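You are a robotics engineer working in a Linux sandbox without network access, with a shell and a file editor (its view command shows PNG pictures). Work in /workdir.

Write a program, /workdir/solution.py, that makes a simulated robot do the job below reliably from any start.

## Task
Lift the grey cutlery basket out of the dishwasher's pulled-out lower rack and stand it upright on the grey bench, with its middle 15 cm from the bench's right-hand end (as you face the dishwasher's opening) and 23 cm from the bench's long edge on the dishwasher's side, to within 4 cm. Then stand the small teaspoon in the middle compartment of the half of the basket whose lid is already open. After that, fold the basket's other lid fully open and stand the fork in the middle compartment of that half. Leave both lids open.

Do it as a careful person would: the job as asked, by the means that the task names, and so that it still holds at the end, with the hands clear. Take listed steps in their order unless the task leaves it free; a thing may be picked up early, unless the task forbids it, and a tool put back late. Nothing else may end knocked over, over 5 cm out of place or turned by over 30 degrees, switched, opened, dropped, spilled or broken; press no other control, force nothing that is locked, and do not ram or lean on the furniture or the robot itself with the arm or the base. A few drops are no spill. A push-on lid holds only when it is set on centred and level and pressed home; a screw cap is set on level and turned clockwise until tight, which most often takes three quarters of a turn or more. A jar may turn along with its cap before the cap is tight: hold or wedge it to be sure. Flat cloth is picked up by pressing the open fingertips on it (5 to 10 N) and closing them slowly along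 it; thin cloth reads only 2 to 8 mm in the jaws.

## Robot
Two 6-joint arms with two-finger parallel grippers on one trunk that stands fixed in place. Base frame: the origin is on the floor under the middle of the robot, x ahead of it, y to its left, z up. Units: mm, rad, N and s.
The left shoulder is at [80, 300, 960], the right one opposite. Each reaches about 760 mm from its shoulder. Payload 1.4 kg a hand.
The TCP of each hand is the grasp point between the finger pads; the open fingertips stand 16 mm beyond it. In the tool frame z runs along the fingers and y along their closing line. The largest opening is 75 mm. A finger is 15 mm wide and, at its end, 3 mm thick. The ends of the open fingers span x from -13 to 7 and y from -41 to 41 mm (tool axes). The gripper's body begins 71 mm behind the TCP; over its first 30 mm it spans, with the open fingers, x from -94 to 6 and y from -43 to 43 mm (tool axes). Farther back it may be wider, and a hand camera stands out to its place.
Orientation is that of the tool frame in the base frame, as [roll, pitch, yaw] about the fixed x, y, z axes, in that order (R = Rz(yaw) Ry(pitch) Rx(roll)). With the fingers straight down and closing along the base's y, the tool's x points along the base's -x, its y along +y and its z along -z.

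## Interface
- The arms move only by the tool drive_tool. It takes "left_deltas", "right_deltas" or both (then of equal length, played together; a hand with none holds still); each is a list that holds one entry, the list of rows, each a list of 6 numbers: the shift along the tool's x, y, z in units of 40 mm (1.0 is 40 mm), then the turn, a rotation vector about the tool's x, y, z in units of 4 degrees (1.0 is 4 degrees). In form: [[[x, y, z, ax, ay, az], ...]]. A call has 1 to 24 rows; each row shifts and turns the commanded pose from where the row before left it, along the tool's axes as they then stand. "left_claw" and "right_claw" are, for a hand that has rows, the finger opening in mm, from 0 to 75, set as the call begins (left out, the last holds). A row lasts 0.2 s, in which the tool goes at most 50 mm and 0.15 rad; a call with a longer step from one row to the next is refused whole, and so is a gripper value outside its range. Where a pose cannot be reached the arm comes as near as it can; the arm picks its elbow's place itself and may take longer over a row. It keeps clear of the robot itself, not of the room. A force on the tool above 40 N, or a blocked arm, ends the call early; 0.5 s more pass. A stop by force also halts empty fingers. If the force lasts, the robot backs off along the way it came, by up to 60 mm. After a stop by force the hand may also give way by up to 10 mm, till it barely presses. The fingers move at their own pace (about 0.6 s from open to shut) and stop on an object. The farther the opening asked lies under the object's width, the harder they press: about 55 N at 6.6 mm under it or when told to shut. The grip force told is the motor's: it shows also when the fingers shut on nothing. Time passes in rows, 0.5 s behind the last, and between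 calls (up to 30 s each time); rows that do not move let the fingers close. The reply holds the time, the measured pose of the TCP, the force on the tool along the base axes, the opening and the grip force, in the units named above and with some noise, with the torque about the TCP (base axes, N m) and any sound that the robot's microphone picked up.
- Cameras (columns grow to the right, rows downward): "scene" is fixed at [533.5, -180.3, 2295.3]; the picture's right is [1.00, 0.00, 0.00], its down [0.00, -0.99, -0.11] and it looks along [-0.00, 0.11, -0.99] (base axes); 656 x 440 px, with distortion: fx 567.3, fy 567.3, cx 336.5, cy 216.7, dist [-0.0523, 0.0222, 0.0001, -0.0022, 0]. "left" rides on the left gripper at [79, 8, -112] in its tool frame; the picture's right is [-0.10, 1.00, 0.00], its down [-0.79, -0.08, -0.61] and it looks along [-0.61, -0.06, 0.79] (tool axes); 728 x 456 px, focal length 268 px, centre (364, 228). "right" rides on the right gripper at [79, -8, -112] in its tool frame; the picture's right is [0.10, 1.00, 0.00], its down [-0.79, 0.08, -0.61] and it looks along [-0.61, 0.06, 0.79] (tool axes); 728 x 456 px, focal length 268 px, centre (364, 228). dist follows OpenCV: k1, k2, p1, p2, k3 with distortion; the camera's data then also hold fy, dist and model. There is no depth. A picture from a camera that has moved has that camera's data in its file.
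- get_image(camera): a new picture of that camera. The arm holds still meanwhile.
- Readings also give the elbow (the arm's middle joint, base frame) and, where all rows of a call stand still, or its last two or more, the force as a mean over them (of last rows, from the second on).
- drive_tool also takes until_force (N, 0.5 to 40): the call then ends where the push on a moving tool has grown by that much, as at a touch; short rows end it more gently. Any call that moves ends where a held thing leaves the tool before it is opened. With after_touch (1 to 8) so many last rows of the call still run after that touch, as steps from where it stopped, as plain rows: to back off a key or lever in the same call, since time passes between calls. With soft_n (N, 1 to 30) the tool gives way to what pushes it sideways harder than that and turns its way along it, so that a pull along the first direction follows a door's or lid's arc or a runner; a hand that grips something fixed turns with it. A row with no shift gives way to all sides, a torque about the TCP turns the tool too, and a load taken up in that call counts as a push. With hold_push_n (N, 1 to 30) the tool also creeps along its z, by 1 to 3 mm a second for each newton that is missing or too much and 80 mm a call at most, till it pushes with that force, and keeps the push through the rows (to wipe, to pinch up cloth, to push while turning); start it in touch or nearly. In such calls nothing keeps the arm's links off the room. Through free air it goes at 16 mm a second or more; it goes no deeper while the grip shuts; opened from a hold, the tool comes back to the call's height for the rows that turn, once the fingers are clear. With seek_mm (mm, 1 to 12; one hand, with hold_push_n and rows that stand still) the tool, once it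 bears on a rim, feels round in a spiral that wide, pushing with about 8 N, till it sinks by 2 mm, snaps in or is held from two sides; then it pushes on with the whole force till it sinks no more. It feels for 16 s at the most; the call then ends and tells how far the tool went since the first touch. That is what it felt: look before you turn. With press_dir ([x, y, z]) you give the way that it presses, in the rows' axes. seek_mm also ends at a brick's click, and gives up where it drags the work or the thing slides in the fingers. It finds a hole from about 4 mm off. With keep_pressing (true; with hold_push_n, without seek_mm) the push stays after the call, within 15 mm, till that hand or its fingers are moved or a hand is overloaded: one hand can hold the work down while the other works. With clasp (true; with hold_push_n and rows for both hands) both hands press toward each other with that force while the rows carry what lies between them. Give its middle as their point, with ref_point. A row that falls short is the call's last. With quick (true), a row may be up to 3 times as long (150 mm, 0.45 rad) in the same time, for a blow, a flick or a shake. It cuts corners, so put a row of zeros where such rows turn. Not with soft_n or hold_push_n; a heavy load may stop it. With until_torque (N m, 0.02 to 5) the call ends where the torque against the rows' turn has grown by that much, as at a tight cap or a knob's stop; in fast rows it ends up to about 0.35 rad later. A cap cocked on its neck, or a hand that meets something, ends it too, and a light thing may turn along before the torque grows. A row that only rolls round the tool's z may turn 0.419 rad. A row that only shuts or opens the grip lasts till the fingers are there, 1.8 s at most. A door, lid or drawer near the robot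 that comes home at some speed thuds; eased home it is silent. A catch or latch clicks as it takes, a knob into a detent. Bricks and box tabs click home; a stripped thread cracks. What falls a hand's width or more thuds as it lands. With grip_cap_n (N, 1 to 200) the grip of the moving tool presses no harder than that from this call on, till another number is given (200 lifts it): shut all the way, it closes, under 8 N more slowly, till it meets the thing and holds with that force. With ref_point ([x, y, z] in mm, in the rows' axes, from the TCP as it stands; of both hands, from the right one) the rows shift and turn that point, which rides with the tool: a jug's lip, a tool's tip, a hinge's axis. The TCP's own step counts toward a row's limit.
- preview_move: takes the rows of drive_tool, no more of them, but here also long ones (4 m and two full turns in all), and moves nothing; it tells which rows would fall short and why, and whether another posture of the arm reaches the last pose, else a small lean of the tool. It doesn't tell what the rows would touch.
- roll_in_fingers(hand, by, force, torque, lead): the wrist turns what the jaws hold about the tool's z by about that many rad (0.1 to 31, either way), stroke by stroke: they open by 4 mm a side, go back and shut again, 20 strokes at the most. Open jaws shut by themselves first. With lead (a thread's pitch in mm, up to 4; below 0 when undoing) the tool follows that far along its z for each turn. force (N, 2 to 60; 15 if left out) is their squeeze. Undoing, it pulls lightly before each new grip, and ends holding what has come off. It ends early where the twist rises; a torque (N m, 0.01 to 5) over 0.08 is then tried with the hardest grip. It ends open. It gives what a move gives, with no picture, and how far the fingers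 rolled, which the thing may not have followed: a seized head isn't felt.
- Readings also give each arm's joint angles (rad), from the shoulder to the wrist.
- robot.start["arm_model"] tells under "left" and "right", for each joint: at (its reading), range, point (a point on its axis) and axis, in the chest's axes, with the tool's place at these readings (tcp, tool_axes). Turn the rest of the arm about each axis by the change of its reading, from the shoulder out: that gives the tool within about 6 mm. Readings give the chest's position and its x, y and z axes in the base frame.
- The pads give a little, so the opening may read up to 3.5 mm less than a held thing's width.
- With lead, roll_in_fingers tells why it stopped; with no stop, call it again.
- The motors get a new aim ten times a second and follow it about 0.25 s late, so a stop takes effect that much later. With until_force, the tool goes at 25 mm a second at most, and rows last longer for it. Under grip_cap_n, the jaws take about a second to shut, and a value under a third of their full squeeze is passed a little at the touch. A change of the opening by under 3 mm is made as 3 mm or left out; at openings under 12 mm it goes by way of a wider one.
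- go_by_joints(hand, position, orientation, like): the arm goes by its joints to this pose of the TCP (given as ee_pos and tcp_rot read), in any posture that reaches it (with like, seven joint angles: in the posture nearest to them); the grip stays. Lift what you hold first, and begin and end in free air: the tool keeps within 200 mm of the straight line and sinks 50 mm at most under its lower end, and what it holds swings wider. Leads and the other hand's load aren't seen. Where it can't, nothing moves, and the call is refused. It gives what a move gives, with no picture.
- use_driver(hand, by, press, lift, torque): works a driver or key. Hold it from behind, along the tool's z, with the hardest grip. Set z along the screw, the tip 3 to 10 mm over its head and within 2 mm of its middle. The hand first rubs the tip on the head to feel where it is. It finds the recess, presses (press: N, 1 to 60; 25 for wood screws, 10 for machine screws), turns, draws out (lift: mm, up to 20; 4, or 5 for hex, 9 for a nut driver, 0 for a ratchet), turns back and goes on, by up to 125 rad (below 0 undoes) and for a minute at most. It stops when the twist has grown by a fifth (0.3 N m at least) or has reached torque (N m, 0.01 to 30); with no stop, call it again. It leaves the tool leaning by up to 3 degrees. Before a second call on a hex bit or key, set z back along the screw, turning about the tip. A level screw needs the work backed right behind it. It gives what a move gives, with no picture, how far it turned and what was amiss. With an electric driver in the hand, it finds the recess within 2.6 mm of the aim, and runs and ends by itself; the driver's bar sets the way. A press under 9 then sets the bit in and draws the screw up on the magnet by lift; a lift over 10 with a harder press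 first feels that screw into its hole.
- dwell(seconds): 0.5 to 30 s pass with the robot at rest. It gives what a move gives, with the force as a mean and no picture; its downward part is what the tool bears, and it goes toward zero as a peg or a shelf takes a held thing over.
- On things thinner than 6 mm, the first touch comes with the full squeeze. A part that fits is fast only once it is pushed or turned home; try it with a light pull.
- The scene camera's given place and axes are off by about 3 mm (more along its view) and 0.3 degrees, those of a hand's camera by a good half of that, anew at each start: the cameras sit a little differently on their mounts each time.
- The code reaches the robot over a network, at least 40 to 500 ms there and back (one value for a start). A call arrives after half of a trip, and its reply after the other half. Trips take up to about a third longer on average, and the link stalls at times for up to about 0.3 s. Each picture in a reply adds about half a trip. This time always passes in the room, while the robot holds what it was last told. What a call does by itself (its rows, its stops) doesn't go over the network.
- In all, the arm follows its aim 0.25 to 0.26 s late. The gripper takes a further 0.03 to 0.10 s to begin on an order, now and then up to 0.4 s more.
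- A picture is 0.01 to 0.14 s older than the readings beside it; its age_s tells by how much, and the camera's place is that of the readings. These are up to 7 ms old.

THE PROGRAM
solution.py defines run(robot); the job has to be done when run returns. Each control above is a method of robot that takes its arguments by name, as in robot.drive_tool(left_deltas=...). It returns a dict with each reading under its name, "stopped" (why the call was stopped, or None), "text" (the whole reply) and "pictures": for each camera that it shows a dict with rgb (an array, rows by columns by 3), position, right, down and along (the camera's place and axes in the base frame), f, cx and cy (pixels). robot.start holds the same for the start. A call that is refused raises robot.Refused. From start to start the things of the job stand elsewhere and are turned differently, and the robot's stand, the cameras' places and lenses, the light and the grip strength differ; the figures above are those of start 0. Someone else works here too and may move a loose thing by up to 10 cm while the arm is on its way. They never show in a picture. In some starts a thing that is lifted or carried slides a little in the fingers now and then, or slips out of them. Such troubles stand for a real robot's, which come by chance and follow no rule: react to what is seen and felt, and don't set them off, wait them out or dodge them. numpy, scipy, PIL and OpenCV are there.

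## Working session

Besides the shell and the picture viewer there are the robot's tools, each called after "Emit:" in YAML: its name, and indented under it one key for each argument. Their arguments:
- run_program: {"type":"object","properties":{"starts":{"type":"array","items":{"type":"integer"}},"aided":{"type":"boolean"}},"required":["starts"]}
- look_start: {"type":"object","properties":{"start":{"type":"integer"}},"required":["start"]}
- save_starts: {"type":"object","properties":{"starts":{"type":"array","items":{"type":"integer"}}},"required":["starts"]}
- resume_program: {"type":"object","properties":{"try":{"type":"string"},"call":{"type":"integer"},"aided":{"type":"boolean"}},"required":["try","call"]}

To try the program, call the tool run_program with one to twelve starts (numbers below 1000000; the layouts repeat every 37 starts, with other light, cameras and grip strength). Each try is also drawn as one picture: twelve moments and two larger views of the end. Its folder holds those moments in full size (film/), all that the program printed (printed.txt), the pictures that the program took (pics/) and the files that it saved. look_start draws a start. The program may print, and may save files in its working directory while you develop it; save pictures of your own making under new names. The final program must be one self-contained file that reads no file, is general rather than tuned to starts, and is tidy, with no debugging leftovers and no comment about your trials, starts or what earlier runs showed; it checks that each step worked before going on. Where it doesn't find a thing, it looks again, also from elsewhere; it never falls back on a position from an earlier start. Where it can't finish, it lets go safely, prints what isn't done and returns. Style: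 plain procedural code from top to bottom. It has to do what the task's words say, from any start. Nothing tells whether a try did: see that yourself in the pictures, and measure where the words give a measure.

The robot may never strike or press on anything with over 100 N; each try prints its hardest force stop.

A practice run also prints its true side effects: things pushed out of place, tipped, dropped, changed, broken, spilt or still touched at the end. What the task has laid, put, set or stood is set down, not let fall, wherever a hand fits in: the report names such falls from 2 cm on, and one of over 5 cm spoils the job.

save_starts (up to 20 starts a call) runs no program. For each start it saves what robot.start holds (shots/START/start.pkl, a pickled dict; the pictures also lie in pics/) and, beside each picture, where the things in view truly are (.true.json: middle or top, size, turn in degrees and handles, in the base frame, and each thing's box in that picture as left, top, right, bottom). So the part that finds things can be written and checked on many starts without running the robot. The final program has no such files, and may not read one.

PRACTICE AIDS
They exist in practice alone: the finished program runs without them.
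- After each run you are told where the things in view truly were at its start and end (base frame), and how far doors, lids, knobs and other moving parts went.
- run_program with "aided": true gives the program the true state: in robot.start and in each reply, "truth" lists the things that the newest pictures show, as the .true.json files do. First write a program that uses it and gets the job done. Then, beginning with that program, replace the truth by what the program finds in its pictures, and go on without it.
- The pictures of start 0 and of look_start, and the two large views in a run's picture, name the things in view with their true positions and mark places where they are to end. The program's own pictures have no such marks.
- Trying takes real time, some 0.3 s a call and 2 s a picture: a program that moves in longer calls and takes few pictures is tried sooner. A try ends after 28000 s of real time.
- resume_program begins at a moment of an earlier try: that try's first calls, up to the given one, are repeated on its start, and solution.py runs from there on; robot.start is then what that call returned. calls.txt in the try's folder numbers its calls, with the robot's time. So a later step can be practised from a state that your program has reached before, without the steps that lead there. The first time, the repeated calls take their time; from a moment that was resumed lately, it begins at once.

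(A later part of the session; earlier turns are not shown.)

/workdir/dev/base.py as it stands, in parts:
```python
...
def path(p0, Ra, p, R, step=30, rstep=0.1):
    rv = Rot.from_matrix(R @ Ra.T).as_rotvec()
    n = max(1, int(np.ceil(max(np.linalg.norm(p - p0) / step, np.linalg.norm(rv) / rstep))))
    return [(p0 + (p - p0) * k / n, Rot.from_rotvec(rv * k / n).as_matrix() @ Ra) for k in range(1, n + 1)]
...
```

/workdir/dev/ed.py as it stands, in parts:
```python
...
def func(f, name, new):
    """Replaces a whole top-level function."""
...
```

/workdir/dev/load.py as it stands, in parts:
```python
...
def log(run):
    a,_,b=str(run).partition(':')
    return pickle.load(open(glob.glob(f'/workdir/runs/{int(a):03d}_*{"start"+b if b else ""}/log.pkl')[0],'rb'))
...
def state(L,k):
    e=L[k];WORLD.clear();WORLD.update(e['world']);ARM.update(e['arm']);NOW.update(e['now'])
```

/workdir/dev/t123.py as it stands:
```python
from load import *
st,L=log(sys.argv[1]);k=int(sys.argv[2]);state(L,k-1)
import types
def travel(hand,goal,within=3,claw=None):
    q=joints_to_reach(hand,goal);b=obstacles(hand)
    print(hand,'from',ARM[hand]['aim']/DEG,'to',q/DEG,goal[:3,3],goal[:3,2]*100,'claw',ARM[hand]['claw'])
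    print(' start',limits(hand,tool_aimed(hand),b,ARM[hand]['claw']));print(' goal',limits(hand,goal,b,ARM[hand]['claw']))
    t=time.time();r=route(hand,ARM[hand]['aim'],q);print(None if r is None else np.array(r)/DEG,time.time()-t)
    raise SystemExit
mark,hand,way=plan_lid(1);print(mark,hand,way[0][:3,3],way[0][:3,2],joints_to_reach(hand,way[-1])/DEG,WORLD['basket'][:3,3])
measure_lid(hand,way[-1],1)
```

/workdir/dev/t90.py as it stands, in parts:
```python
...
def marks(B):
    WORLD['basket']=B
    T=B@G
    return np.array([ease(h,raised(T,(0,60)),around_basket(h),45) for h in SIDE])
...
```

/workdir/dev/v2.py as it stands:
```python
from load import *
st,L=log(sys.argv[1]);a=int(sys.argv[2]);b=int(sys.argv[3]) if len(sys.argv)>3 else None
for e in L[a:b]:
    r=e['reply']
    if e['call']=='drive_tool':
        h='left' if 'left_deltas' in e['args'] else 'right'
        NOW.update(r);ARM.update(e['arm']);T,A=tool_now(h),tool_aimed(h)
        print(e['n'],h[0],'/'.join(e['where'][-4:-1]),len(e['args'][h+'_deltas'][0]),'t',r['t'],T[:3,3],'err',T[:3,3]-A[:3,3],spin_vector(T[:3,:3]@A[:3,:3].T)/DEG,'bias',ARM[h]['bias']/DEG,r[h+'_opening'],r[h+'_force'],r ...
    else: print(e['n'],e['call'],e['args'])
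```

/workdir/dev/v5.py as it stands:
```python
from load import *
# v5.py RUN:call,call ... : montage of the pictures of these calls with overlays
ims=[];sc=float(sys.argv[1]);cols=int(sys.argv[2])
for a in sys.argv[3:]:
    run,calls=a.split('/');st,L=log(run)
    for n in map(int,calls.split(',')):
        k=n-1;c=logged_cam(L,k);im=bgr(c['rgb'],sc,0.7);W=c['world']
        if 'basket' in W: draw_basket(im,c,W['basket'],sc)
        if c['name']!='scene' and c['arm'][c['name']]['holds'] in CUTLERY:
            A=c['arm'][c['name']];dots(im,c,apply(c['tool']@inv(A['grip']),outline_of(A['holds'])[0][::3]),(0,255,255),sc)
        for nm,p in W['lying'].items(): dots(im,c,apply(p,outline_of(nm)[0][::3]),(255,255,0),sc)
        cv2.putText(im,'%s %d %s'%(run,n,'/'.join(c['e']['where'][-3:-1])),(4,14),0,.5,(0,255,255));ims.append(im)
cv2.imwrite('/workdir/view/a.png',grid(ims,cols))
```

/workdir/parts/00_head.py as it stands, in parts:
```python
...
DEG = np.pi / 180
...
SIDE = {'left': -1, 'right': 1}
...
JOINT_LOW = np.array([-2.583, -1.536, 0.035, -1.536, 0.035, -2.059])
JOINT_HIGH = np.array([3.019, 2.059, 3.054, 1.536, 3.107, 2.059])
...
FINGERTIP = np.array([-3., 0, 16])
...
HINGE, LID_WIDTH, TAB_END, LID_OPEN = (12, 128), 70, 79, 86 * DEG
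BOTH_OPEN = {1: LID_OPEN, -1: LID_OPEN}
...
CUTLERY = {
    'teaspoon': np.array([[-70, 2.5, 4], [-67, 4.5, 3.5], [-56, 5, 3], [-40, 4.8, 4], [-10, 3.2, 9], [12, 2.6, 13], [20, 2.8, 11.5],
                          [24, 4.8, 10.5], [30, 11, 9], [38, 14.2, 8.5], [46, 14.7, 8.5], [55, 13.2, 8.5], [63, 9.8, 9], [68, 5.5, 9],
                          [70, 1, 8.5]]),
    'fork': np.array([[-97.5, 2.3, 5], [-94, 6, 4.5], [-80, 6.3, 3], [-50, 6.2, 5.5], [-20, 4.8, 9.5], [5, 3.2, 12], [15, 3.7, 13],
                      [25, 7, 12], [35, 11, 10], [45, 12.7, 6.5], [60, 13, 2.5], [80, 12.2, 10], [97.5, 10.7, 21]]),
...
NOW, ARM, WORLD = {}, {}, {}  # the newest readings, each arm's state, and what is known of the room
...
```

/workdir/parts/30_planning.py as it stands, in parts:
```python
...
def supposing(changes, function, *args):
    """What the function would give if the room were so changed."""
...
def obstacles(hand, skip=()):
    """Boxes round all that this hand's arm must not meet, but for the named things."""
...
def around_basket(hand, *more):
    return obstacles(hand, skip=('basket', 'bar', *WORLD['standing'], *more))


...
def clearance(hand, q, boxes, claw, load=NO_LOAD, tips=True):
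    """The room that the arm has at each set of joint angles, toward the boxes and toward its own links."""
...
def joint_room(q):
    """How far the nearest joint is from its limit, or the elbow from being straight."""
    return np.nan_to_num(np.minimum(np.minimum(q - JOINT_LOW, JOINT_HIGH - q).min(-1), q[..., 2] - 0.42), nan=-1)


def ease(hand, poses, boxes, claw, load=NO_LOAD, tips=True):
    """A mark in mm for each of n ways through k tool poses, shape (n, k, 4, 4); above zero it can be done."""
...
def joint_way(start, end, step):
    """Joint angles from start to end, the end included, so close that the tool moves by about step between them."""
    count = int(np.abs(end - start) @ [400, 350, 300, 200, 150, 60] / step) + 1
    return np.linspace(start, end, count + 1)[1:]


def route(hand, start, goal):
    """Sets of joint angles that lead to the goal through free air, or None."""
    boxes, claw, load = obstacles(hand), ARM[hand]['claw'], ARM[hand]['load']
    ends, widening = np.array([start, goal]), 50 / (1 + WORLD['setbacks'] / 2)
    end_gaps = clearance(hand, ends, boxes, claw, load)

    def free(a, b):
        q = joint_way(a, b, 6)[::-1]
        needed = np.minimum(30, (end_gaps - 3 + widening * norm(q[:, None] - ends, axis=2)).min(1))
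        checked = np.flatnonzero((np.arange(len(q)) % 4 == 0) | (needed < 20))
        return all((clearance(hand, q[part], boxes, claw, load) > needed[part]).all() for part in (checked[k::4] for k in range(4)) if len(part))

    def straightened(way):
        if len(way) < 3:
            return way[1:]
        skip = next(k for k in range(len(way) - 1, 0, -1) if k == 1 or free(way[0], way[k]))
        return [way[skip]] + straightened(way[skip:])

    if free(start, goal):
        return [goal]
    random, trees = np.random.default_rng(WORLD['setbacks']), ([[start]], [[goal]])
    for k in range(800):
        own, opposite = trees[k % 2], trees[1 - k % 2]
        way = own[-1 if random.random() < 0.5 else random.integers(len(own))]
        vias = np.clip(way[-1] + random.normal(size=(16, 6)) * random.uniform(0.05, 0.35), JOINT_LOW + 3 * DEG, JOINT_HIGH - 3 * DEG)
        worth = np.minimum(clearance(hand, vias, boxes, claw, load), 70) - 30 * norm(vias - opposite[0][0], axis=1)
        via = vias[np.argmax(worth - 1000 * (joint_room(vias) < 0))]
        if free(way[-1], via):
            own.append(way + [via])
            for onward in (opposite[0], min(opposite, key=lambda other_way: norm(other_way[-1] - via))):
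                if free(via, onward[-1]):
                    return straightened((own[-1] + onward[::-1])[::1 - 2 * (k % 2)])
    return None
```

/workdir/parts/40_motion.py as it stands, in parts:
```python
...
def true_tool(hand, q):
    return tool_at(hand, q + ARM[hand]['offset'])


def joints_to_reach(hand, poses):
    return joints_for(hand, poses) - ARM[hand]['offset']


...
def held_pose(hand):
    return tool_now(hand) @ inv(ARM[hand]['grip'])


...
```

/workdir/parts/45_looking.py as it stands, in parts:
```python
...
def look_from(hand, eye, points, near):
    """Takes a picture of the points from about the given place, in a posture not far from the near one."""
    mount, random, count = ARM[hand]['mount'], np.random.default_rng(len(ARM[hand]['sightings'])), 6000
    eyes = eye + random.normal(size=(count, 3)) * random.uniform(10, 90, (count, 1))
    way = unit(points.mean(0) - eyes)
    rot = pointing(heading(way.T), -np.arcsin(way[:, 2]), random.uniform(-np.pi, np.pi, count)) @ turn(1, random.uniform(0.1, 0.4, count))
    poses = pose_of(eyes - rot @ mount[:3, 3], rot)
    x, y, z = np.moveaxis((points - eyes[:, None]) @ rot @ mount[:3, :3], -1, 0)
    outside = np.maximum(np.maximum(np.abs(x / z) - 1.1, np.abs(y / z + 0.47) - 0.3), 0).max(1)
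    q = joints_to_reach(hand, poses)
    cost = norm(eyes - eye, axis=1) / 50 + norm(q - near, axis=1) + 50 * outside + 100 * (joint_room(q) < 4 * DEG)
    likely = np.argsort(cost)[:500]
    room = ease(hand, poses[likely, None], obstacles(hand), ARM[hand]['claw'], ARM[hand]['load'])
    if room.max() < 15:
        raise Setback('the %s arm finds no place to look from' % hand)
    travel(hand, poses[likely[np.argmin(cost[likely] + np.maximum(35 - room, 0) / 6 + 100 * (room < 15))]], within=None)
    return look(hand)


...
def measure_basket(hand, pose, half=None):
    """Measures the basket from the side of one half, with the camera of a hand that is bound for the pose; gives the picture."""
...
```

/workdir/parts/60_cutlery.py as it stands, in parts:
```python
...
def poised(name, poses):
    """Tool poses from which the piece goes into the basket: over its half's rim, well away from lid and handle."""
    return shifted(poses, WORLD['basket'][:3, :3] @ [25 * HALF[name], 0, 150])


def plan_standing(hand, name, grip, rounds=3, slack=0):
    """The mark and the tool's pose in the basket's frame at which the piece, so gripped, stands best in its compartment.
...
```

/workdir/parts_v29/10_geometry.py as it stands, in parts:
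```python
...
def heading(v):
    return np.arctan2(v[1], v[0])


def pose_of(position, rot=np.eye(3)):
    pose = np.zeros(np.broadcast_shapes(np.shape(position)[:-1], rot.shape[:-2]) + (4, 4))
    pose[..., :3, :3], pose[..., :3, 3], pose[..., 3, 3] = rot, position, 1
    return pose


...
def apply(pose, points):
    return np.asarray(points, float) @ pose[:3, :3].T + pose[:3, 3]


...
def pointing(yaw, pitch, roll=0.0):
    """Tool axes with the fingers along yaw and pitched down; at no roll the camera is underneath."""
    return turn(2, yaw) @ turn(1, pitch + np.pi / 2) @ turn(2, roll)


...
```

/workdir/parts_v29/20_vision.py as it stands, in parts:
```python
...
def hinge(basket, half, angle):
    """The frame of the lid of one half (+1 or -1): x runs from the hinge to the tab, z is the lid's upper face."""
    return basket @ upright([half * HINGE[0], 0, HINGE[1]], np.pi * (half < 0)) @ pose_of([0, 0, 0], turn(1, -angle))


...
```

```bash
cd /workdir; export OMP_NUM_THREADS=1 OPENBLAS_NUM_THREADS=1; sed -i 's/^import types/import load/; s/^mark,hand,way=plan_lid(1)/load.travel=travel\nmark,hand,way=plan_lid(1)/' dev/t123.py; python3 dev/t123.py 40:133 402;  python3 dev/t123.py 40:97 426; cat > dev/t124.py <<'E'
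from load import *
st,L=log(sys.argv[1]);k=int(sys.argv[2]);state(L,k-1);half=1
print({h:ARM[h]['offset']/DEG for h in SIDE},WORLD['basket'][:3,3],heading(WORLD['basket'][:,0])/DEG)
count=60000
random, basket, start = np.random.default_rng(0), WORLD['basket'], WORLD['lids'][half]
skew, pitch, roll = random.uniform([-1.7, -0.2, -np.pi], [1.7, 1.2, np.pi], (count, 3)).T
rot = basket[:3, :3] @ pointing(np.pi * (half > 0) + skew, pitch, roll)
tips = [apply(hinge(basket, half, start), [[TAB_END + 22, 0, -26], [TAB_END - 5, 0, -24], [TAB_END - 5, 0, 8]])]
tips += [apply(hinge(basket, half, angle), [[LID_WIDTH + 1, 0, 0]]) for angle in np.linspace(min(start + 0.3, LID_OPEN), LID_OPEN, 6)]
tips += [apply(hinge(basket, half, LID_OPEN), [[TAB_END, 0, -45]])]
ways = pose_of(np.vstack(tips) - (rot @ FINGERTIP)[:, None], rot[:, None])
for hand in SIDE:
    m0 = ease(hand, ways[:, [0, 1, 5, -2, -1]], around_basket(hand), 0)
    able = np.flatnonzero(m0 > 0);marks=m0.copy()
    if len(able):
        close = supposing({'lids': BOTH_OPEN}, obstacles, hand)
        marks[able] = np.minimum(marks[able], 4 * ease(hand, ways[able][:, [1, 3, 5, -2]], close, 0, tips=False))
    print(hand,len(able),(marks>0).sum())
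    for i in np.argsort(-marks)[:6]: print('  %.1f %.1f'%(marks[i],m0[i]),np.array([skew[i],pitch[i],roll[i]])/DEG,joints_to_reach(hand,ways[i,0])/DEG,joints_to_reach(hand,ways[i,-2])/DEG)
E
python3 dev/t124.py 40:133 402; python3 dev/t124.py 40:97 426
```

```text
-107.46482008599138 left [ 374.1 -277.7  814. ] [-0.4 -0.9 -0. ] [  53.5   60.8   87.8  -58.4   25.3 -116.8] [ 251.5 -291.4  710.1]
left from [  0. -45. 112.  78.  90.   0.] to [48.5  nan  nan  nan 16.8  3.2] [ 369.7 -295.8  858.1] [-86.8 -43.8 -23.4] claw 40
 start 93 limb4~box[96. 96. 69.] | 160 limb4~box[242. 864.  63.] | 213 limb3~box[  80.   80. 1144.] | 454 hand[  5. -22.  14.   2.]~box[1700.  730.  100.] joints 10
 goal nan hand[ 5. 22. 14.  2.]~box[162.  85.  90.] | nan hand[ 5. 22. 14.  2.]~box[100. 120.  50.] | nan hand[ 5. 22. 14.  2.]~box[195.  28.  21.] | nan hand[ 5. 22. 14.  2.]~box[20. 55. 20.] joints -57
9.026602278657858 left [ 381.9 -255.9  814.4] [-0.6 -0.8 -0.1] [ 50.   60.6  63.6 -10.5  15.2 -41. ] [ 259.5 -287.   710.4]
left from [  0. -45. 112.  78.  90.   0.] to [44.4  nan  nan  nan 29.7 87.5] [ 374.3 -242.6  921.9] [-76.5 -45.7 -45.5] claw 75
 start 91 limb4~box[96. 96. 69.] | 157 limb4~box[242. 864.  63.] | 214 limb3~box[  80.   80. 1144.] | 428 hand[  5. -40.  14.   2.]~box[195.  28.  21.] joints 10
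 goal nan hand[ 5. 40. 14.  2.]~box[162.  85.  90.] | nan hand[ 5. 40. 14.  2.]~box[100. 120.  50.] | nan hand[ 5. 40. 14.  2.]~box[195.  28.  21.] | nan hand[ 5. 40. 14.  2.]~box[20. 55. 20.] joints -57
{'left': array([ 0.4,  1.7, -1.9,  2.7,  2.8,  1.9]), 'right': array([ 0.8, -2.7,  3.2, -4.6,  0.7,  0.2])} [ 251.5 -291.4  710.1] 0.2654525357728659
left 3622 72
  5.6 13.0 [69.  27.4  2. ] [ 51.8  74.2  38.8  19.2  38.  -40.8] [ 60.2  47.9  68.8   9.8  44.3 -32.8]
  5.5 7.4 [69.6 32.9 13.2] [ 53.3  74.8  33.9  28.3  42.7 -54.4] [ 61.8  48.4  63.9  19.1  48.6 -46.2]
  5.3 19.9 [71.1 32.1 17.7] [ 53.5  70.4  43.8  20.7  43.4 -56.5] [ 62.2  46.4  68.5  14.7  49.6 -48.5]
  5.2 18.8 [72.5 34.1 24.3] [ 54.3  68.7  46.3  20.5  46.1 -62.3] [ 63.1  45.8  68.7  16.1  52.2 -54.4]
  5.2 8.8 [66.9 30.  16. ] [ 52.5  75.   35.3  26.4  38.6 -58.8] [ 60.9  48.2  66.3  15.9  44.5 -50.1]
  5.2 12.4 [72.8 35.1 14.6] [ 54.2  72.1  38.4  26.   46.8 -53.1] [ 62.9  47.7  64.1  19.8  52.8 -45.2]
right 3155 83
  7.0 7.0 [ 48.   68.6 -28.8] [  2.7  30.6 102.7  66.2 104.2 108.2] [  3.9   3.  114.2  82.6 103.9 109.4]
  6.8 7.7 [ 51.1  67.9 -29. ] [  3.3  30.8 102.5  66.  105.3 105.6] [  4.8   3.3 114.   82.5 104.9 107.1]
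  6.2 6.2 [ 54.2  67.6 -19.6] [  4.1  29.4 104.4  65.1 106.2 112.9] [  5.9   1.8 115.3  82.4 105.7 114.7]
  6.0 6.2 [ 51.1  67.4 -31.1] [  3.4  31.5 101.6  66.7 105.7 103.8] [  4.9   4.  113.5  82.8 105.2 105.3]
  5.3 9.8 [ 60.6  66.6 -16.1] [  5.3  28.7 105.5  63.8 108.3 111.3] [  7.6   1.1 116.   81.7 107.7 113.7]
  4.9 5.0 [ -40.5   67.3 -138.3] [-12.5  40.1  94.5  69.7  78.7  68. ] [-16.7  12.7 110.3  81.9  80.1  64.1]
{'left': array([ 0.2, -0.2,  0.2, -0.3,  0.8,  1.2]), 'right': array([-1.5,  1.1, -1.2,  1.8, -3.2, -0.6])} [ 259.5 -287.   710.4] 9.266164653128158
left 4981 483
  19.7 19.7 [48.1 11.5 16.2] [ 46.5  78.1  43.6   8.3  17.3 -55.7] [ 55.2  53.   74.4  -9.7  24.6 -42.6]
  17.7 17.7 [46.4 10.4 22.5] [ 46.3  79.1  42.3   9.9  15.2 -63.6] [ 55.   53.5  74.8 -10.8  22.5 -49. ]
  17.0 17.0 [46.1  6.3 25.6] [ 45.8  78.8  49.4  -8.9  12.3 -55.2] [ 54.5  54.6  78.9 -25.5  20.3 -43.4]
  15.8 15.8 [44.5  4.7 29.3] [ 45.6  80.5  48.2 -12.4   9.9 -56.1] [ 54.2  56.   78.8 -30.   18.  -44.3]
  15.4 26.8 [53.4 12.9 12.6] [ 47.2  72.6  55.3  -3.9  22.9 -45.3] [ 56.2  50.2  79.2 -13.9  30.8 -35.7]
  15.3 22.8 [48.8 12.7 18.5] [ 46.7  76.6  45.6   8.9  18.8 -58.9] [ 55.6  52.1  74.9  -7.7  26.1 -46.1]
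right 6617 1638
  17.8 17.8 [ 41.2  66.9 -29. ] [  9.4  29.6 102.4  63.8 108.7 111.4] [  8.9   2.3 115.8  77.6 108.8 110.9]
  17.6 17.6 [ 38.9  65.9 -37.7] [  9.2  31.8  99.6  65.7 108.6 104.9] [  8.6   4.6 113.9  78.4 108.8 104.3]
  16.9 16.9 [ 40.6  65.3 -35.4] [  9.7  31.8  99.6  65.9 109.4 106.2] [  9.3   4.6 114.   78.6 109.6 105.8]
  16.6 19.3 [ 36.1  67.2 -39.9] [  8.3  31.4 100.   65.1 107.3 104.3] [  7.4   4.2 114.2  78.  107.5 103.4]
  16.0 21.0 [ 34.5  68.1 -37.8] [  7.9  30.4 101.3  64.4 106.4 107.4] [  6.8   3.2 115.   77.7 106.7 106.4]
  15.6 17.3 [ 25.4  67.5 117.9] [ 18.6  37.7  94.8  67.5  99.9 -78. ] [ 21.2  10.3 112.   77.8  99.  -75.5]Traceback (most recent call last):
  File "/workdir/dev/t123.py", line 12, in <module>
    measure_lid(hand,way[-1],1)
    ~~~~~~~~~~~^^^^^^^^^^^^^^^^
  File "/workdir/parts/45_looking.py", line 154, in measure_lid
    cam = measure_basket(hand, pose, half)
  File "/workdir/parts/45_looking.py", line 147, in measure_basket
    cam = look_from(hand, apply(WORLD['basket'], eye), apply(WORLD['basket'], points), joints_to_reach(hand, pose))
  File "/workdir/parts/45_looking.py", line 51, in look_from
    travel(hand, poses[likely[np.argmin(cost[likely] + np.maximum(35 - room, 0) / 6 + 100 * (room < 15))]], within=None)
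    ~~~~~~^^^^^^^^^^^^^^^^^^^^^^^^^^^^^^^^^^^^^^^^^^^^^^^^^^^^^^^^^^^^^^^^^^^^^^^^^^^^^^^^^^^^^^^^^^^^^^^^^^^^^^^^^^^^^^
  File "/workdir/dev/t123.py", line 8, in travel
    t=time.time();r=route(hand,ARM[hand]['aim'],q);print(None if r is None else np.array(r)/DEG,time.time()-t)
                    ~~~~~^^^^^^^^^^^^^^^^^^^^^^^^^
  File "/workdir/parts/30_planning.py", line 171, in route
    if free(start, goal):
       ~~~~^^^^^^^^^^^^^
  File "/workdir/parts/30_planning.py", line 160, in free
    q = joint_way(a, b, 6)[::-1]
        ~~~~~~~~~^^^^^^^^^
  File "/workdir/parts/30_planning.py", line 149, in joint_way
    count = int(np.abs(end - start) @ [400, 350, 300, 200, 150, 60] / step) + 1
            ~~~^^^^^^^^^^^^^^^^^^^^^^^^^^^^^^^^^^^^^^^^^^^^^^^^^^^^^^^^^^^^
ValueError: cannot convert float NaN to integer
Traceback (most recent call last):
  File "/workdir/dev/t123.py", line 12, in <module>
    measure_lid(hand,way[-1],1)
    ~~~~~~~~~~~^^^^^^^^^^^^^^^^
  File "/workdir/parts/45_looking.py", line 154, in measure_lid
    cam = measure_basket(hand, pose, half)
  File "/workdir/parts/45_looking.py", line 147, in measure_basket
    cam = look_from(hand, apply(WORLD['basket'], eye), apply(WORLD['basket'], points), joints_to_reach(hand, pose))
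  File "/workdir/parts/45_looking.py", line 51, in look_from
    travel(hand, poses[likely[np.argmin(cost[likely] + np.maximum(35 - room, 0) / 6 + 100 * (room < 15))]], within=None)
    ~~~~~~^^^^^^^^^^^^^^^^^^^^^^^^^^^^^^^^^^^^^^^^^^^^^^^^^^^^^^^^^^^^^^^^^^^^^^^^^^^^^^^^^^^^^^^^^^^^^^^^^^^^^^^^^^^^^^
  File "/workdir/dev/t123.py", line 8, in travel
    t=time.time();r=route(hand,ARM[hand]['aim'],q);print(None if r is None else np.array(r)/DEG,time.time()-t)
                    ~~~~~^^^^^^^^^^^^^^^^^^^^^^^^^
  File "/workdir/parts/30_planning.py", line 171, in route
    if free(start, goal):
       ~~~~^^^^^^^^^^^^^
  File "/workdir/parts/30_planning.py", line 160, in free
    q = joint_way(a, b, 6)[::-1]
        ~~~~~~~~~^^^^^^^^^
  File "/workdir/parts/30_planning.py", line 149, in joint_way
    count = int(np.abs(end - start) @ [400, 350, 300, 200, 150, 60] / step) + 1
            ~~~^^^^^^^^^^^^^^^^^^^^^^^^^^^^^^^^^^^^^^^^^^^^^^^^^^^^^^^^^^^^
ValueError: cannot convert float NaN to integer
```

```bash
cd /workdir; cat > dev/t125.py <<'E'
from load import *
for run in sys.argv[1:]:
    st,L=log(run);print('==',run)
    for h in SIDE:
        seen=0;out=[]
        for k,e in enumerate(L):
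            A=e['arm'].get(h,{})
            if A.get('holds') in CUTLERY and 'put_in_basket' in e['where'] and e['call']=='drive_tool' and h+'_deltas' in e['args']:
                n=len(e['args'][h+'_deltas'][0]);ARM.update(e['arm']);NOW.update(e['reply'])
                P=held_pose(h);out.append('%s %s n%d %s tilt %.0f'%(A['holds'][0],e['where'][-3][:6],n,P[:3,3].round().astype(int),np.arccos(-P[2,0])/DEG)) if n>2 else None
        if out: print(h,' | '.join(out))
E
export OMP_NUM_THREADS=1 OPENBLAS_NUM_THREADS=1; python3 dev/t125.py 40:1168 40:1045 40:1186 29:44 29:47 29:48
```

```text
== 40:1168
left t look_f n24 [384 148 896] tilt 62 | t look_f n16 [348  89 944] tilt 33 | t poise_ n5 [358  32 944] tilt 5 | t poise_ n3 [353   9 925] tilt 7 | t lower_ n4 [353   8 884] tilt 7 | t lower_ n5 [354   8 842] tilt 8 | t lower_ n4 [353   8 806] tilt 8
right f look_f n24 [ 563   74 1372] tilt 105 | f look_f n24 [ 162 -106  975] tilt 61 | f look_f n6 [ 304 -129  948] tilt 38 | f poise_ n23 [309 -96 976] tilt 10 | f poise_ n8 [312 -89 976] tilt 1 | f poise_ n3 [317 -65 961] tilt 1 | f lower_ n4 [316 -65 916] tilt 1 | f lower_ n4 [316 -65 876] tilt 1 | f lower_ n4 [316 -65 841] tilt 1
== 40:1045
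left t look_f n10 [345  91 934] tilt 23 | t poise_ n20 [352  32 946] tilt 9 | t poise_ n3 [344   0 931] tilt 7 | t lower_ n4 [344   2 885] tilt 7 | t lower_ n4 [343   2 845] tilt 7 | t lower_ n4 [344   2 809] tilt 7
right f look_f n24 [ 426 -161 1095] tilt 39 | f look_f n13 [ 293 -145  932] tilt 14 | f poise_ n11 [ 311 -100  978] tilt 5 | f poise_ n20 [312 -94 978] tilt 3 | f poise_ n3 [316 -71 963] tilt 3 | f lower_ n4 [320 -72 915] tilt 3 | f lower_ n4 [319 -73 875] tilt 3 | f lower_ n4 [319 -73 840] tilt 3
== 40:1186
left t look_f n24 [387 143 892] tilt 46 | t look_f n10 [367  88 933] tilt 11 | t poise_ n10 [338  24 942] tilt 5 | t poise_ n14 [350  13 944] tilt 7 | t poise_ n3 [337  -7 930] tilt 9 | t lower_ n4 [335 -11 879] tilt 9 | t lower_ n4 [338 -11 843] tilt 8 | t lower_ n4 [339 -11 806] tilt 8
right f look_f n24 [ 432  -11 1444] tilt 96 | f look_f n24 [ 293 -160  950] tilt 31 | f look_f n4 [ 304 -129  889] tilt 22 | f poise_ n22 [ 317 -103  964] tilt 6 | f poise_ n19 [ 323 -103  952] tilt 1 | f poise_ n3 [331 -79 941] tilt 2 | f lower_ n4 [327 -76 894] tilt 1 | f lower_ n5 [328 -76 854] tilt 1 | f lower_ n4 [327 -76 819] tilt 1
== 29:44
left t look_f n18 [348  74 948] tilt 33 | t poise_ n5 [353  12 947] tilt 9 | t poise_ n8 [347  10 942] tilt 9 | t poise_ n3 [341 -15 927] tilt 9 | t lower_ n4 [338 -16 884] tilt 9 | t lower_ n5 [339 -17 844] tilt 9 | t lower_ n4 [338 -17 810] tilt 9
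right f look_f n24 [ 408  -11 1431] tilt 97 | f look_f n18 [ 306 -148  944] tilt 38 | f poise_ n20 [ 327 -114  970] tilt 3 | f poise_ n3 [329 -85 951] tilt 2 | f lower_ n4 [331 -86 905] tilt 1 | f lower_ n4 [333 -86 865] tilt 1 | f lower_ n4 [332 -86 830] tilt 1
== 29:47
left t look_f n24 [354  94 910] tilt 37 | t look_f n4 [349  61 936] tilt 28 | t poise_ n9 [345  19 945] tilt 9 | t poise_ n3 [343  -5 936] tilt 8 | t lower_ n4 [343  -7 888] tilt 8 | t lower_ n5 [344  -7 847] tilt 8 | t lower_ n4 [343  -7 813] tilt 8
right f look_f n24 [ 372  -71 1103] tilt 43 | f look_f n11 [ 304 -124  935] tilt 30 | f poise_ n14 [322 -96 969] tilt 1 | f poise_ n16 [316 -95 962] tilt 4 | f poise_ n3 [322 -73 949] tilt 5 | f lower_ n4 [320 -72 908] tilt 5 | f lower_ n5 [325 -71 872] tilt 5 | f lower_ n4 [325 -71 835] tilt 5
== 29:48
left t look_f n24 [400  64 914] tilt 53 | t look_f n14 [328   5 966] tilt 39 | t poise_ n11 [342 -33 947] tilt 8 | t poise_ n5 [343 -34 946] tilt 7 | t poise_ n3 [337 -59 935] tilt 7 | t lower_ n4 [336 -64 884] tilt 6 | t lower_ n5 [335 -62 841] tilt 7 | t lower_ n4 [335 -62 806] tilt 7
right f look_f n24 [ 376 -200 1140] tilt 48 | f look_f n9 [ 299 -181  935] tilt 30 | f poise_ n14 [ 318 -156  966] tilt 1 | f poise_ n18 [ 313 -158  964] tilt 6 | f poise_ n3 [ 320 -134  949] tilt 5 | f lower_ n4 [ 320 -132  902] tilt 5 | f lower_ n4 [ 320 -129  864] tilt 5 | f lower_ n4 [ 320 -128  829] tilt 5
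```

```bash
cd /workdir; cp -r parts parts_v40; cat > /tmp/e1.py <<'E'
import sys;sys.path.insert(0,'/workdir/dev');from ed import *
sub('45',"""    cost = norm(eyes - eye, axis=1) / 50 + norm(q - near, axis=1) + 50 * outside + 100 * (joint_room(q) < 4 * DEG)
""","""    cost = np.nan_to_num(norm(eyes - eye, axis=1) / 50 + norm(q - near, axis=1) + 50 * outside) + 100 * (joint_room(q) < 4 * DEG)
""")
func('30','route','''def route(hand, start, goal):
    """Sets of joint angles that lead to the goal through free air, or None."""
    boxes, claw, load = obstacles(hand), ARM[hand]['claw'], ARM[hand]['load']
    ends, widening = np.array([start, goal]), 50 / (1 + WORLD['setbacks'] / 2)
    end_gaps = clearance(hand, ends, boxes, claw, load)
    random, trees = np.random.default_rng(WORLD['setbacks']), ([[start]], [[goal]])

    def free(a, b, room=30):
        q = joint_way(a, b, 6)[::-1]
        needed = np.minimum(room, (end_gaps - 3 + widening * norm(q[:, None] - ends, axis=2)).min(1))
        checked = np.flatnonzero((np.arange(len(q)) % 4 == 0) | (needed < 20))
        return all((clearance(hand, q[part], boxes, claw, load) > needed[part]).all() for part in (checked[k::4] for k in range(4)) if len(part))

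    def straightened(way):
        if len(way) < 3:
            return way
        skip = next(k for k in range(len(way) - 1, 0, -1) if k == 1 or free(way[0], way[k]))
        return way[:1] + straightened(way[skip:])

    def tightened(way):
        way = np.concatenate([way[:1]] + [[(a + b) / 2, b] for a, b in zip(way, way[1:])])
        for k in list(range(1, len(way) - 1)) * 25:
            via = way[k] + ((way[k - 1] + way[k + 1]) / 2 - way[k]) * (random.random(6) < 0.6) * random.uniform(0.5, 1.3)
            if free(way[k - 1], via, 42) and free(via, way[k + 1], 42):
                way[k] = via
        return list(way[1:])

    if free(start, goal):
        return [goal]
    for k in range(800):
        own, opposite = trees[k % 2], trees[1 - k % 2]
        way = own[-1 if random.random() < 0.5 else random.integers(len(own))]
        vias = np.clip(way[-1] + random.normal(size=(16, 6)) * random.uniform(0.05, 0.35), JOINT_LOW + 3 * DEG, JOINT_HIGH - 3 * DEG)
        worth = np.minimum(clearance(hand, vias, boxes, claw, load), 70) - 30 * norm(vias - opposite[0][0], axis=1)
        via = vias[np.argmax(worth - 1000 * (joint_room(vias) < 0))]
        if free(way[-1], via):
            own.append(way + [via])
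            for onward in (opposite[0], min(opposite, key=lambda other_way: norm(other_way[-1] - via))):
                if free(via, onward[-1]):
                    return tightened(straightened((own[-1] + onward[::-1])[::1 - 2 * (k % 2)]))
    return None
''')
E
python3 /tmp/e1.py; cat > dev/t126.py <<'E'
from load import *
import load
for run in sys.argv[1:]:
    st,L=log(run)
    for k,e in enumerate(L):
        if e['where'][-1:]==['look'] and e['where'][-2]=='sight_held_piece' and e['where'][-3]=='pick_up' and k+1<len(L) and 'put_in_basket' in L[k+1]['where']:
            h=e['args']['camera'];state(L,k+1);ARM[h]['aim']=e['arm'][h]['aim'];NOW.update(e['now']);name=ARM[h]['holds'];out=[]
            def travel(hand,goal,within=3,claw=None):
                t=time.time();goal=joints_to_reach(hand,goal);v=route(hand,ARM[hand]['aim'],goal);s=[ARM[hand]['aim']]+v
                w=np.concatenate([s[:1]]+[joint_way(a,b,55) for a,b in zip(s,s[1:])]);P=(true_tool(hand,w)@inv(ARM[hand]['grip']))
                out.append('rows %d vias %d len %.0f top %.0f tilt %.0f %.1fs'%(len(w)-1,len(v),norm(np.diff(P[:,:3,3],axis=0),axis=1).sum(),P[:,2,3].max(),np.arccos(-P[-1,2,0])/DEG,time.time()-t));ARM[hand]['aim']=goal
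            load.travel=travel;load.look=lambda h:None;load.confirm_basket=lambda *a:None
            wb=plan_standing(h,name,ARM[h]['grip'])[1];P=poised(name,WORLD['basket']@wb);a0=ARM[h]['aim']
            measure_basket(h,P);travel(h,P);ARM[h]['aim']=a0;travel(h,P)
            print(run,h,name,' | '.join(out))
E
export OMP_NUM_THREADS=1 OPENBLAS_NUM_THREADS=1; python3 dev/t126.py 40:1168 40:1045 40:1186 29:44 29:47 29:48 40:1078
```

```text
40:1168 left teaspoon rows 20 vias 1 len 265 top 945 tilt 33 0.0s | rows 5 vias 1 len 72 top 946 tilt 4 0.0s | rows 21 vias 1 len 307 top 946 tilt 4 0.0s
40:1168 right fork rows 26 vias 6 len 720 top 974 tilt 38 0.6s | rows 17 vias 4 len 101 top 987 tilt 10 0.4s | rows 36 vias 6 len 642 top 1078 tilt 10 0.6s
40:1045 left teaspoon rows 10 vias 1 len 339 top 933 tilt 23 0.0s | rows 12 vias 4 len 74 top 948 tilt 8 0.4s | rows 21 vias 4 len 443 top 940 tilt 8 0.5s
40:1045 right fork rows 35 vias 8 len 850 top 1103 tilt 14 0.9s | rows 6 vias 4 len 71 top 966 tilt 5 0.3s | rows 38 vias 8 len 697 top 1106 tilt 5 0.7s
40:1186 left teaspoon rows 18 vias 4 len 318 top 933 tilt 11 0.4s | rows 9 vias 1 len 68 top 939 tilt 6 0.0s | rows 21 vias 6 len 399 top 939 tilt 6 0.6s
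40:1186 right fork rows 32 vias 8 len 806 top 1108 tilt 23 0.7s | rows 9 vias 4 len 130 top 964 tilt 7 0.3s | rows 35 vias 6 len 839 top 1214 tilt 7 0.6s
29:44 left teaspoon rows 18 vias 1 len 297 top 946 tilt 33 0.0s | rows 5 vias 1 len 68 top 946 tilt 9 0.0s | rows 21 vias 1 len 358 top 943 tilt 9 0.0s
29:44 right fork rows 28 vias 6 len 796 top 1134 tilt 38 0.4s | rows 12 vias 4 len 68 top 965 tilt 1 0.4s | rows 36 vias 8 len 737 top 1137 tilt 1 0.8s
29:47 left teaspoon rows 14 vias 1 len 264 top 934 tilt 28 0.0s | rows 9 vias 1 len 41 top 942 tilt 8 0.0s | rows 19 vias 4 len 390 top 992 tilt 8 0.4s
29:47 right fork rows 30 vias 6 len 863 top 1163 tilt 30 0.4s | rows 9 vias 4 len 55 top 966 tilt 1 0.4s | rows 32 vias 8 len 762 top 1134 tilt 1 0.8s
29:48 left teaspoon rows 18 vias 4 len 384 top 964 tilt 39 0.4s | rows 11 vias 1 len 44 top 964 tilt 7 0.0s | rows 23 vias 4 len 421 top 950 tilt 7 0.4s
29:48 right fork rows 32 vias 6 len 768 top 1085 tilt 30 0.4s | rows 8 vias 4 len 51 top 966 tilt 1 0.4s | rows 34 vias 6 len 858 top 1140 tilt 1 0.6s
40:1078 left teaspoon rows 17 vias 1 len 204 top 921 tilt 17 0.0s | rows 6 vias 1 len 89 top 943 tilt 8 0.0s | rows 25 vias 4 len 340 top 943 tilt 8 0.4s
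40:1078 right fork rows 28 vias 8 len 729 top 1111 tilt 30 0.8s | rows 13 vias 4 len 101 top 993 tilt 5 0.4s | rows 36 vias 6 len 738 top 1123 tilt 5 0.6s
40:1078 right fork rows 40 vias 8 len 872 top 1116 tilt 13 1.1s | rows 8 vias 1 len 95 top 965 tilt 4 0.0s | rows 34 vias 6 len 653 top 1099 tilt 4 1.0s
```

```bash
cd /workdir; export OMP_NUM_THREADS=1 OPENBLAS_NUM_THREADS=1; grep "^find" runs/040_start59/printed.txt | sed 's/np.float64//g; s/array//g' | cut -c1-200 | head -18; python3 dev/v2.py 40:59 0 22 | grep get_image;  for d in runs/029_* runs/040_*; do echo $d $(awk '/^basket off/{exit} /^find/{n++} END{print n}' $d/printed.txt) $(awk '/^basket off/{exit} /^find fork/{l=$0} END{print l}' $d/printed.txt | sed 's/np.float64//g; s/array//g' | cut -c30-130); done
```

```text
find teaspoon [565.6 -61.9 710. ] [('teaspoon', (0.53), ([575., -61.])), ('teaspoon', (0.11), ([ 425., -127.])), ('teaspoon', (0.1), ([568., -22.]))]
find fork [377.4 -82.  710. ] [('teaspoon', (0.28), ([376., -84.])), ('teaspoon', (0.17), ([569., -57.])), ('fork', (0.1), ([ 436., -153.]))]
find fork [569.5 -57.4 706.3] [('teaspoon', (0.41), ([557., -63.])), ('fork', (0.12), ([464.,   6.])), ('fork', (0.12), ([444., -19.]))]
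find fork [463.7   5.9 704.1] [('teaspoon', (0.49), ([555., -66.])), ('fork', (0.23), ([369., -89.])), ('fork', (0.1), ([431., -29.]))]
find fork [ 271.9 -421.   710. ] [('teaspoon', (0.08), ([ 176., -432.]))]
find fork [ 516.1 -271.8  710. ] [('teaspoon', (0.13), ([ 401., -109.]))]
find fork [ 635.9 -151.2  710. ] [('teaspoon', (0.41), ([574., -64.]))]
find fork [ 219.  -244.5  710. ] []
find fork [ 382.2 -406.6  710. ] [('fork', (0.09), ([ 457., -337.]))]
find fork [  92.2 -372.3  710. ] [('fork', (0.12), ([ 217., -469.]))]
find fork [ 217.  -469.5  717.5] [('fork', (0.12), ([  92., -449.]))]
find fork [  92.  -449.4  700.9] [('teaspoon', (0.23), ([ 105., -424.])), ('teaspoon', (0.12), ([ 128., -450.]))]
find fork [ 255.4 -534.3  710. ] [('teaspoon', (0.11), ([ 177., -491.]))]
find fork [ 177.1 -491.2  712.1] [('teaspoon', (0.21), ([ 114., -424.])), ('fork', (0.12), ([ 112., -481.])), ('teaspoon', (0.09), ([ 143., -448.]))]
3 get_image {'camera': 'scene'}
4 get_image {'camera': 'left'}
5 get_image {'camera': 'right'}
6 get_image {'camera': 'scene'}
9 get_image {'camera': 'right'}
12 get_image {'camera': 'scene'}
14 get_image {'camera': 'right'}
17 get_image {'camera': 'left'}
20 get_image {'camera': 'left'}
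runs/029_start38 2 [('fork', (0.39), ([258., 298.])), ('teaspoon', (0.1), ([336., 239.])), ('fork', (0.09), ([355., 254
runs/029_start39 1
runs/029_start40 2 [('fork', (0.38), ([252., 334.])), ('teaspoon', (0.2), ([382., 303.]))]
runs/029_start41 2 [('fork', (0.38), ([255., 315.])), ('fork', (0.1), ([356., 333.]))]
runs/029_start43 2 [('fork', (0.54), ([242., 156.])), ('teaspoon', (0.38), ([407., 203.])), ('fork', (0.18), ([208., 16
runs/029_start44 2 [('fork', (0.55), ([246., 174.])), ('teaspoon', (0.52), ([404., 308.])), ('fork', (0.2), ([193., 98
runs/029_start46
runs/029_start47 2 [('fork', (0.34), ([260., 302.]))]
runs/029_start48 1
runs/029_start50 2 [('fork', (0.61), ([284., 126.])), ('teaspoon', (0.16), ([193., 97.]))]
runs/029_start59 13 . ] [('teaspoon', (0.1), ([ 111., -465.])), ('teaspoon', (0.1), ([ 144., -452.]))]
runs/029_start97 7 [('fork', (0.46), ([421., 15.])), ('teaspoon', (0.39), ([ 546., -151.]))]
runs/040_start1045 2 [('fork', (0.4), ([236., 363.])), ('fork', (0.1), ([206., 353.]))]
runs/040_start1078 1
runs/040_start1156 2 [('fork', (0.26), ([238., 367.])), ('teaspoon', (0.13), ([207., 369.])), ('fork', (0.09), ([250., 25
runs/040_start1168 2 [('fork', (0.42), ([312., 189.])), ('fork', (0.09), ([338., 292.]))]
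runs/040_start1186 1
runs/040_start133 2 [('fork', (0.37), ([382., -89.]))]
runs/040_start134 3 [('fork', (0.35), ([420., 12.])), ('fork', (0.21), ([ 549., -150.]))]
runs/040_start46 2 [('fork', (0.44), ([238., 360.])), ('fork', (0.12), ([211., 351.]))]
runs/040_start59 14 .1] [('teaspoon', (0.21), ([ 114., -424.])), ('fork', (0.12), ([ 112., -481.])), ('teaspoon', (0.09),
runs/040_start60 2 [('teaspoon', (0.47), ([ 545., -154.])), ('fork', (0.33), ([419., 12.]))]
runs/040_start96 2 [('fork', (0.37), ([376., -84.]))]
runs/040_start97 7 [('fork', (0.48), ([423., 12.])), ('teaspoon', (0.42), ([ 550., -155.]))]
```

```bash
cd /workdir; export OMP_NUM_THREADS=1 OPENBLAS_NUM_THREADS=1; python3 dev/v5.py 1 2 40:59/9,14,17,20
```

```text
(no output)
```

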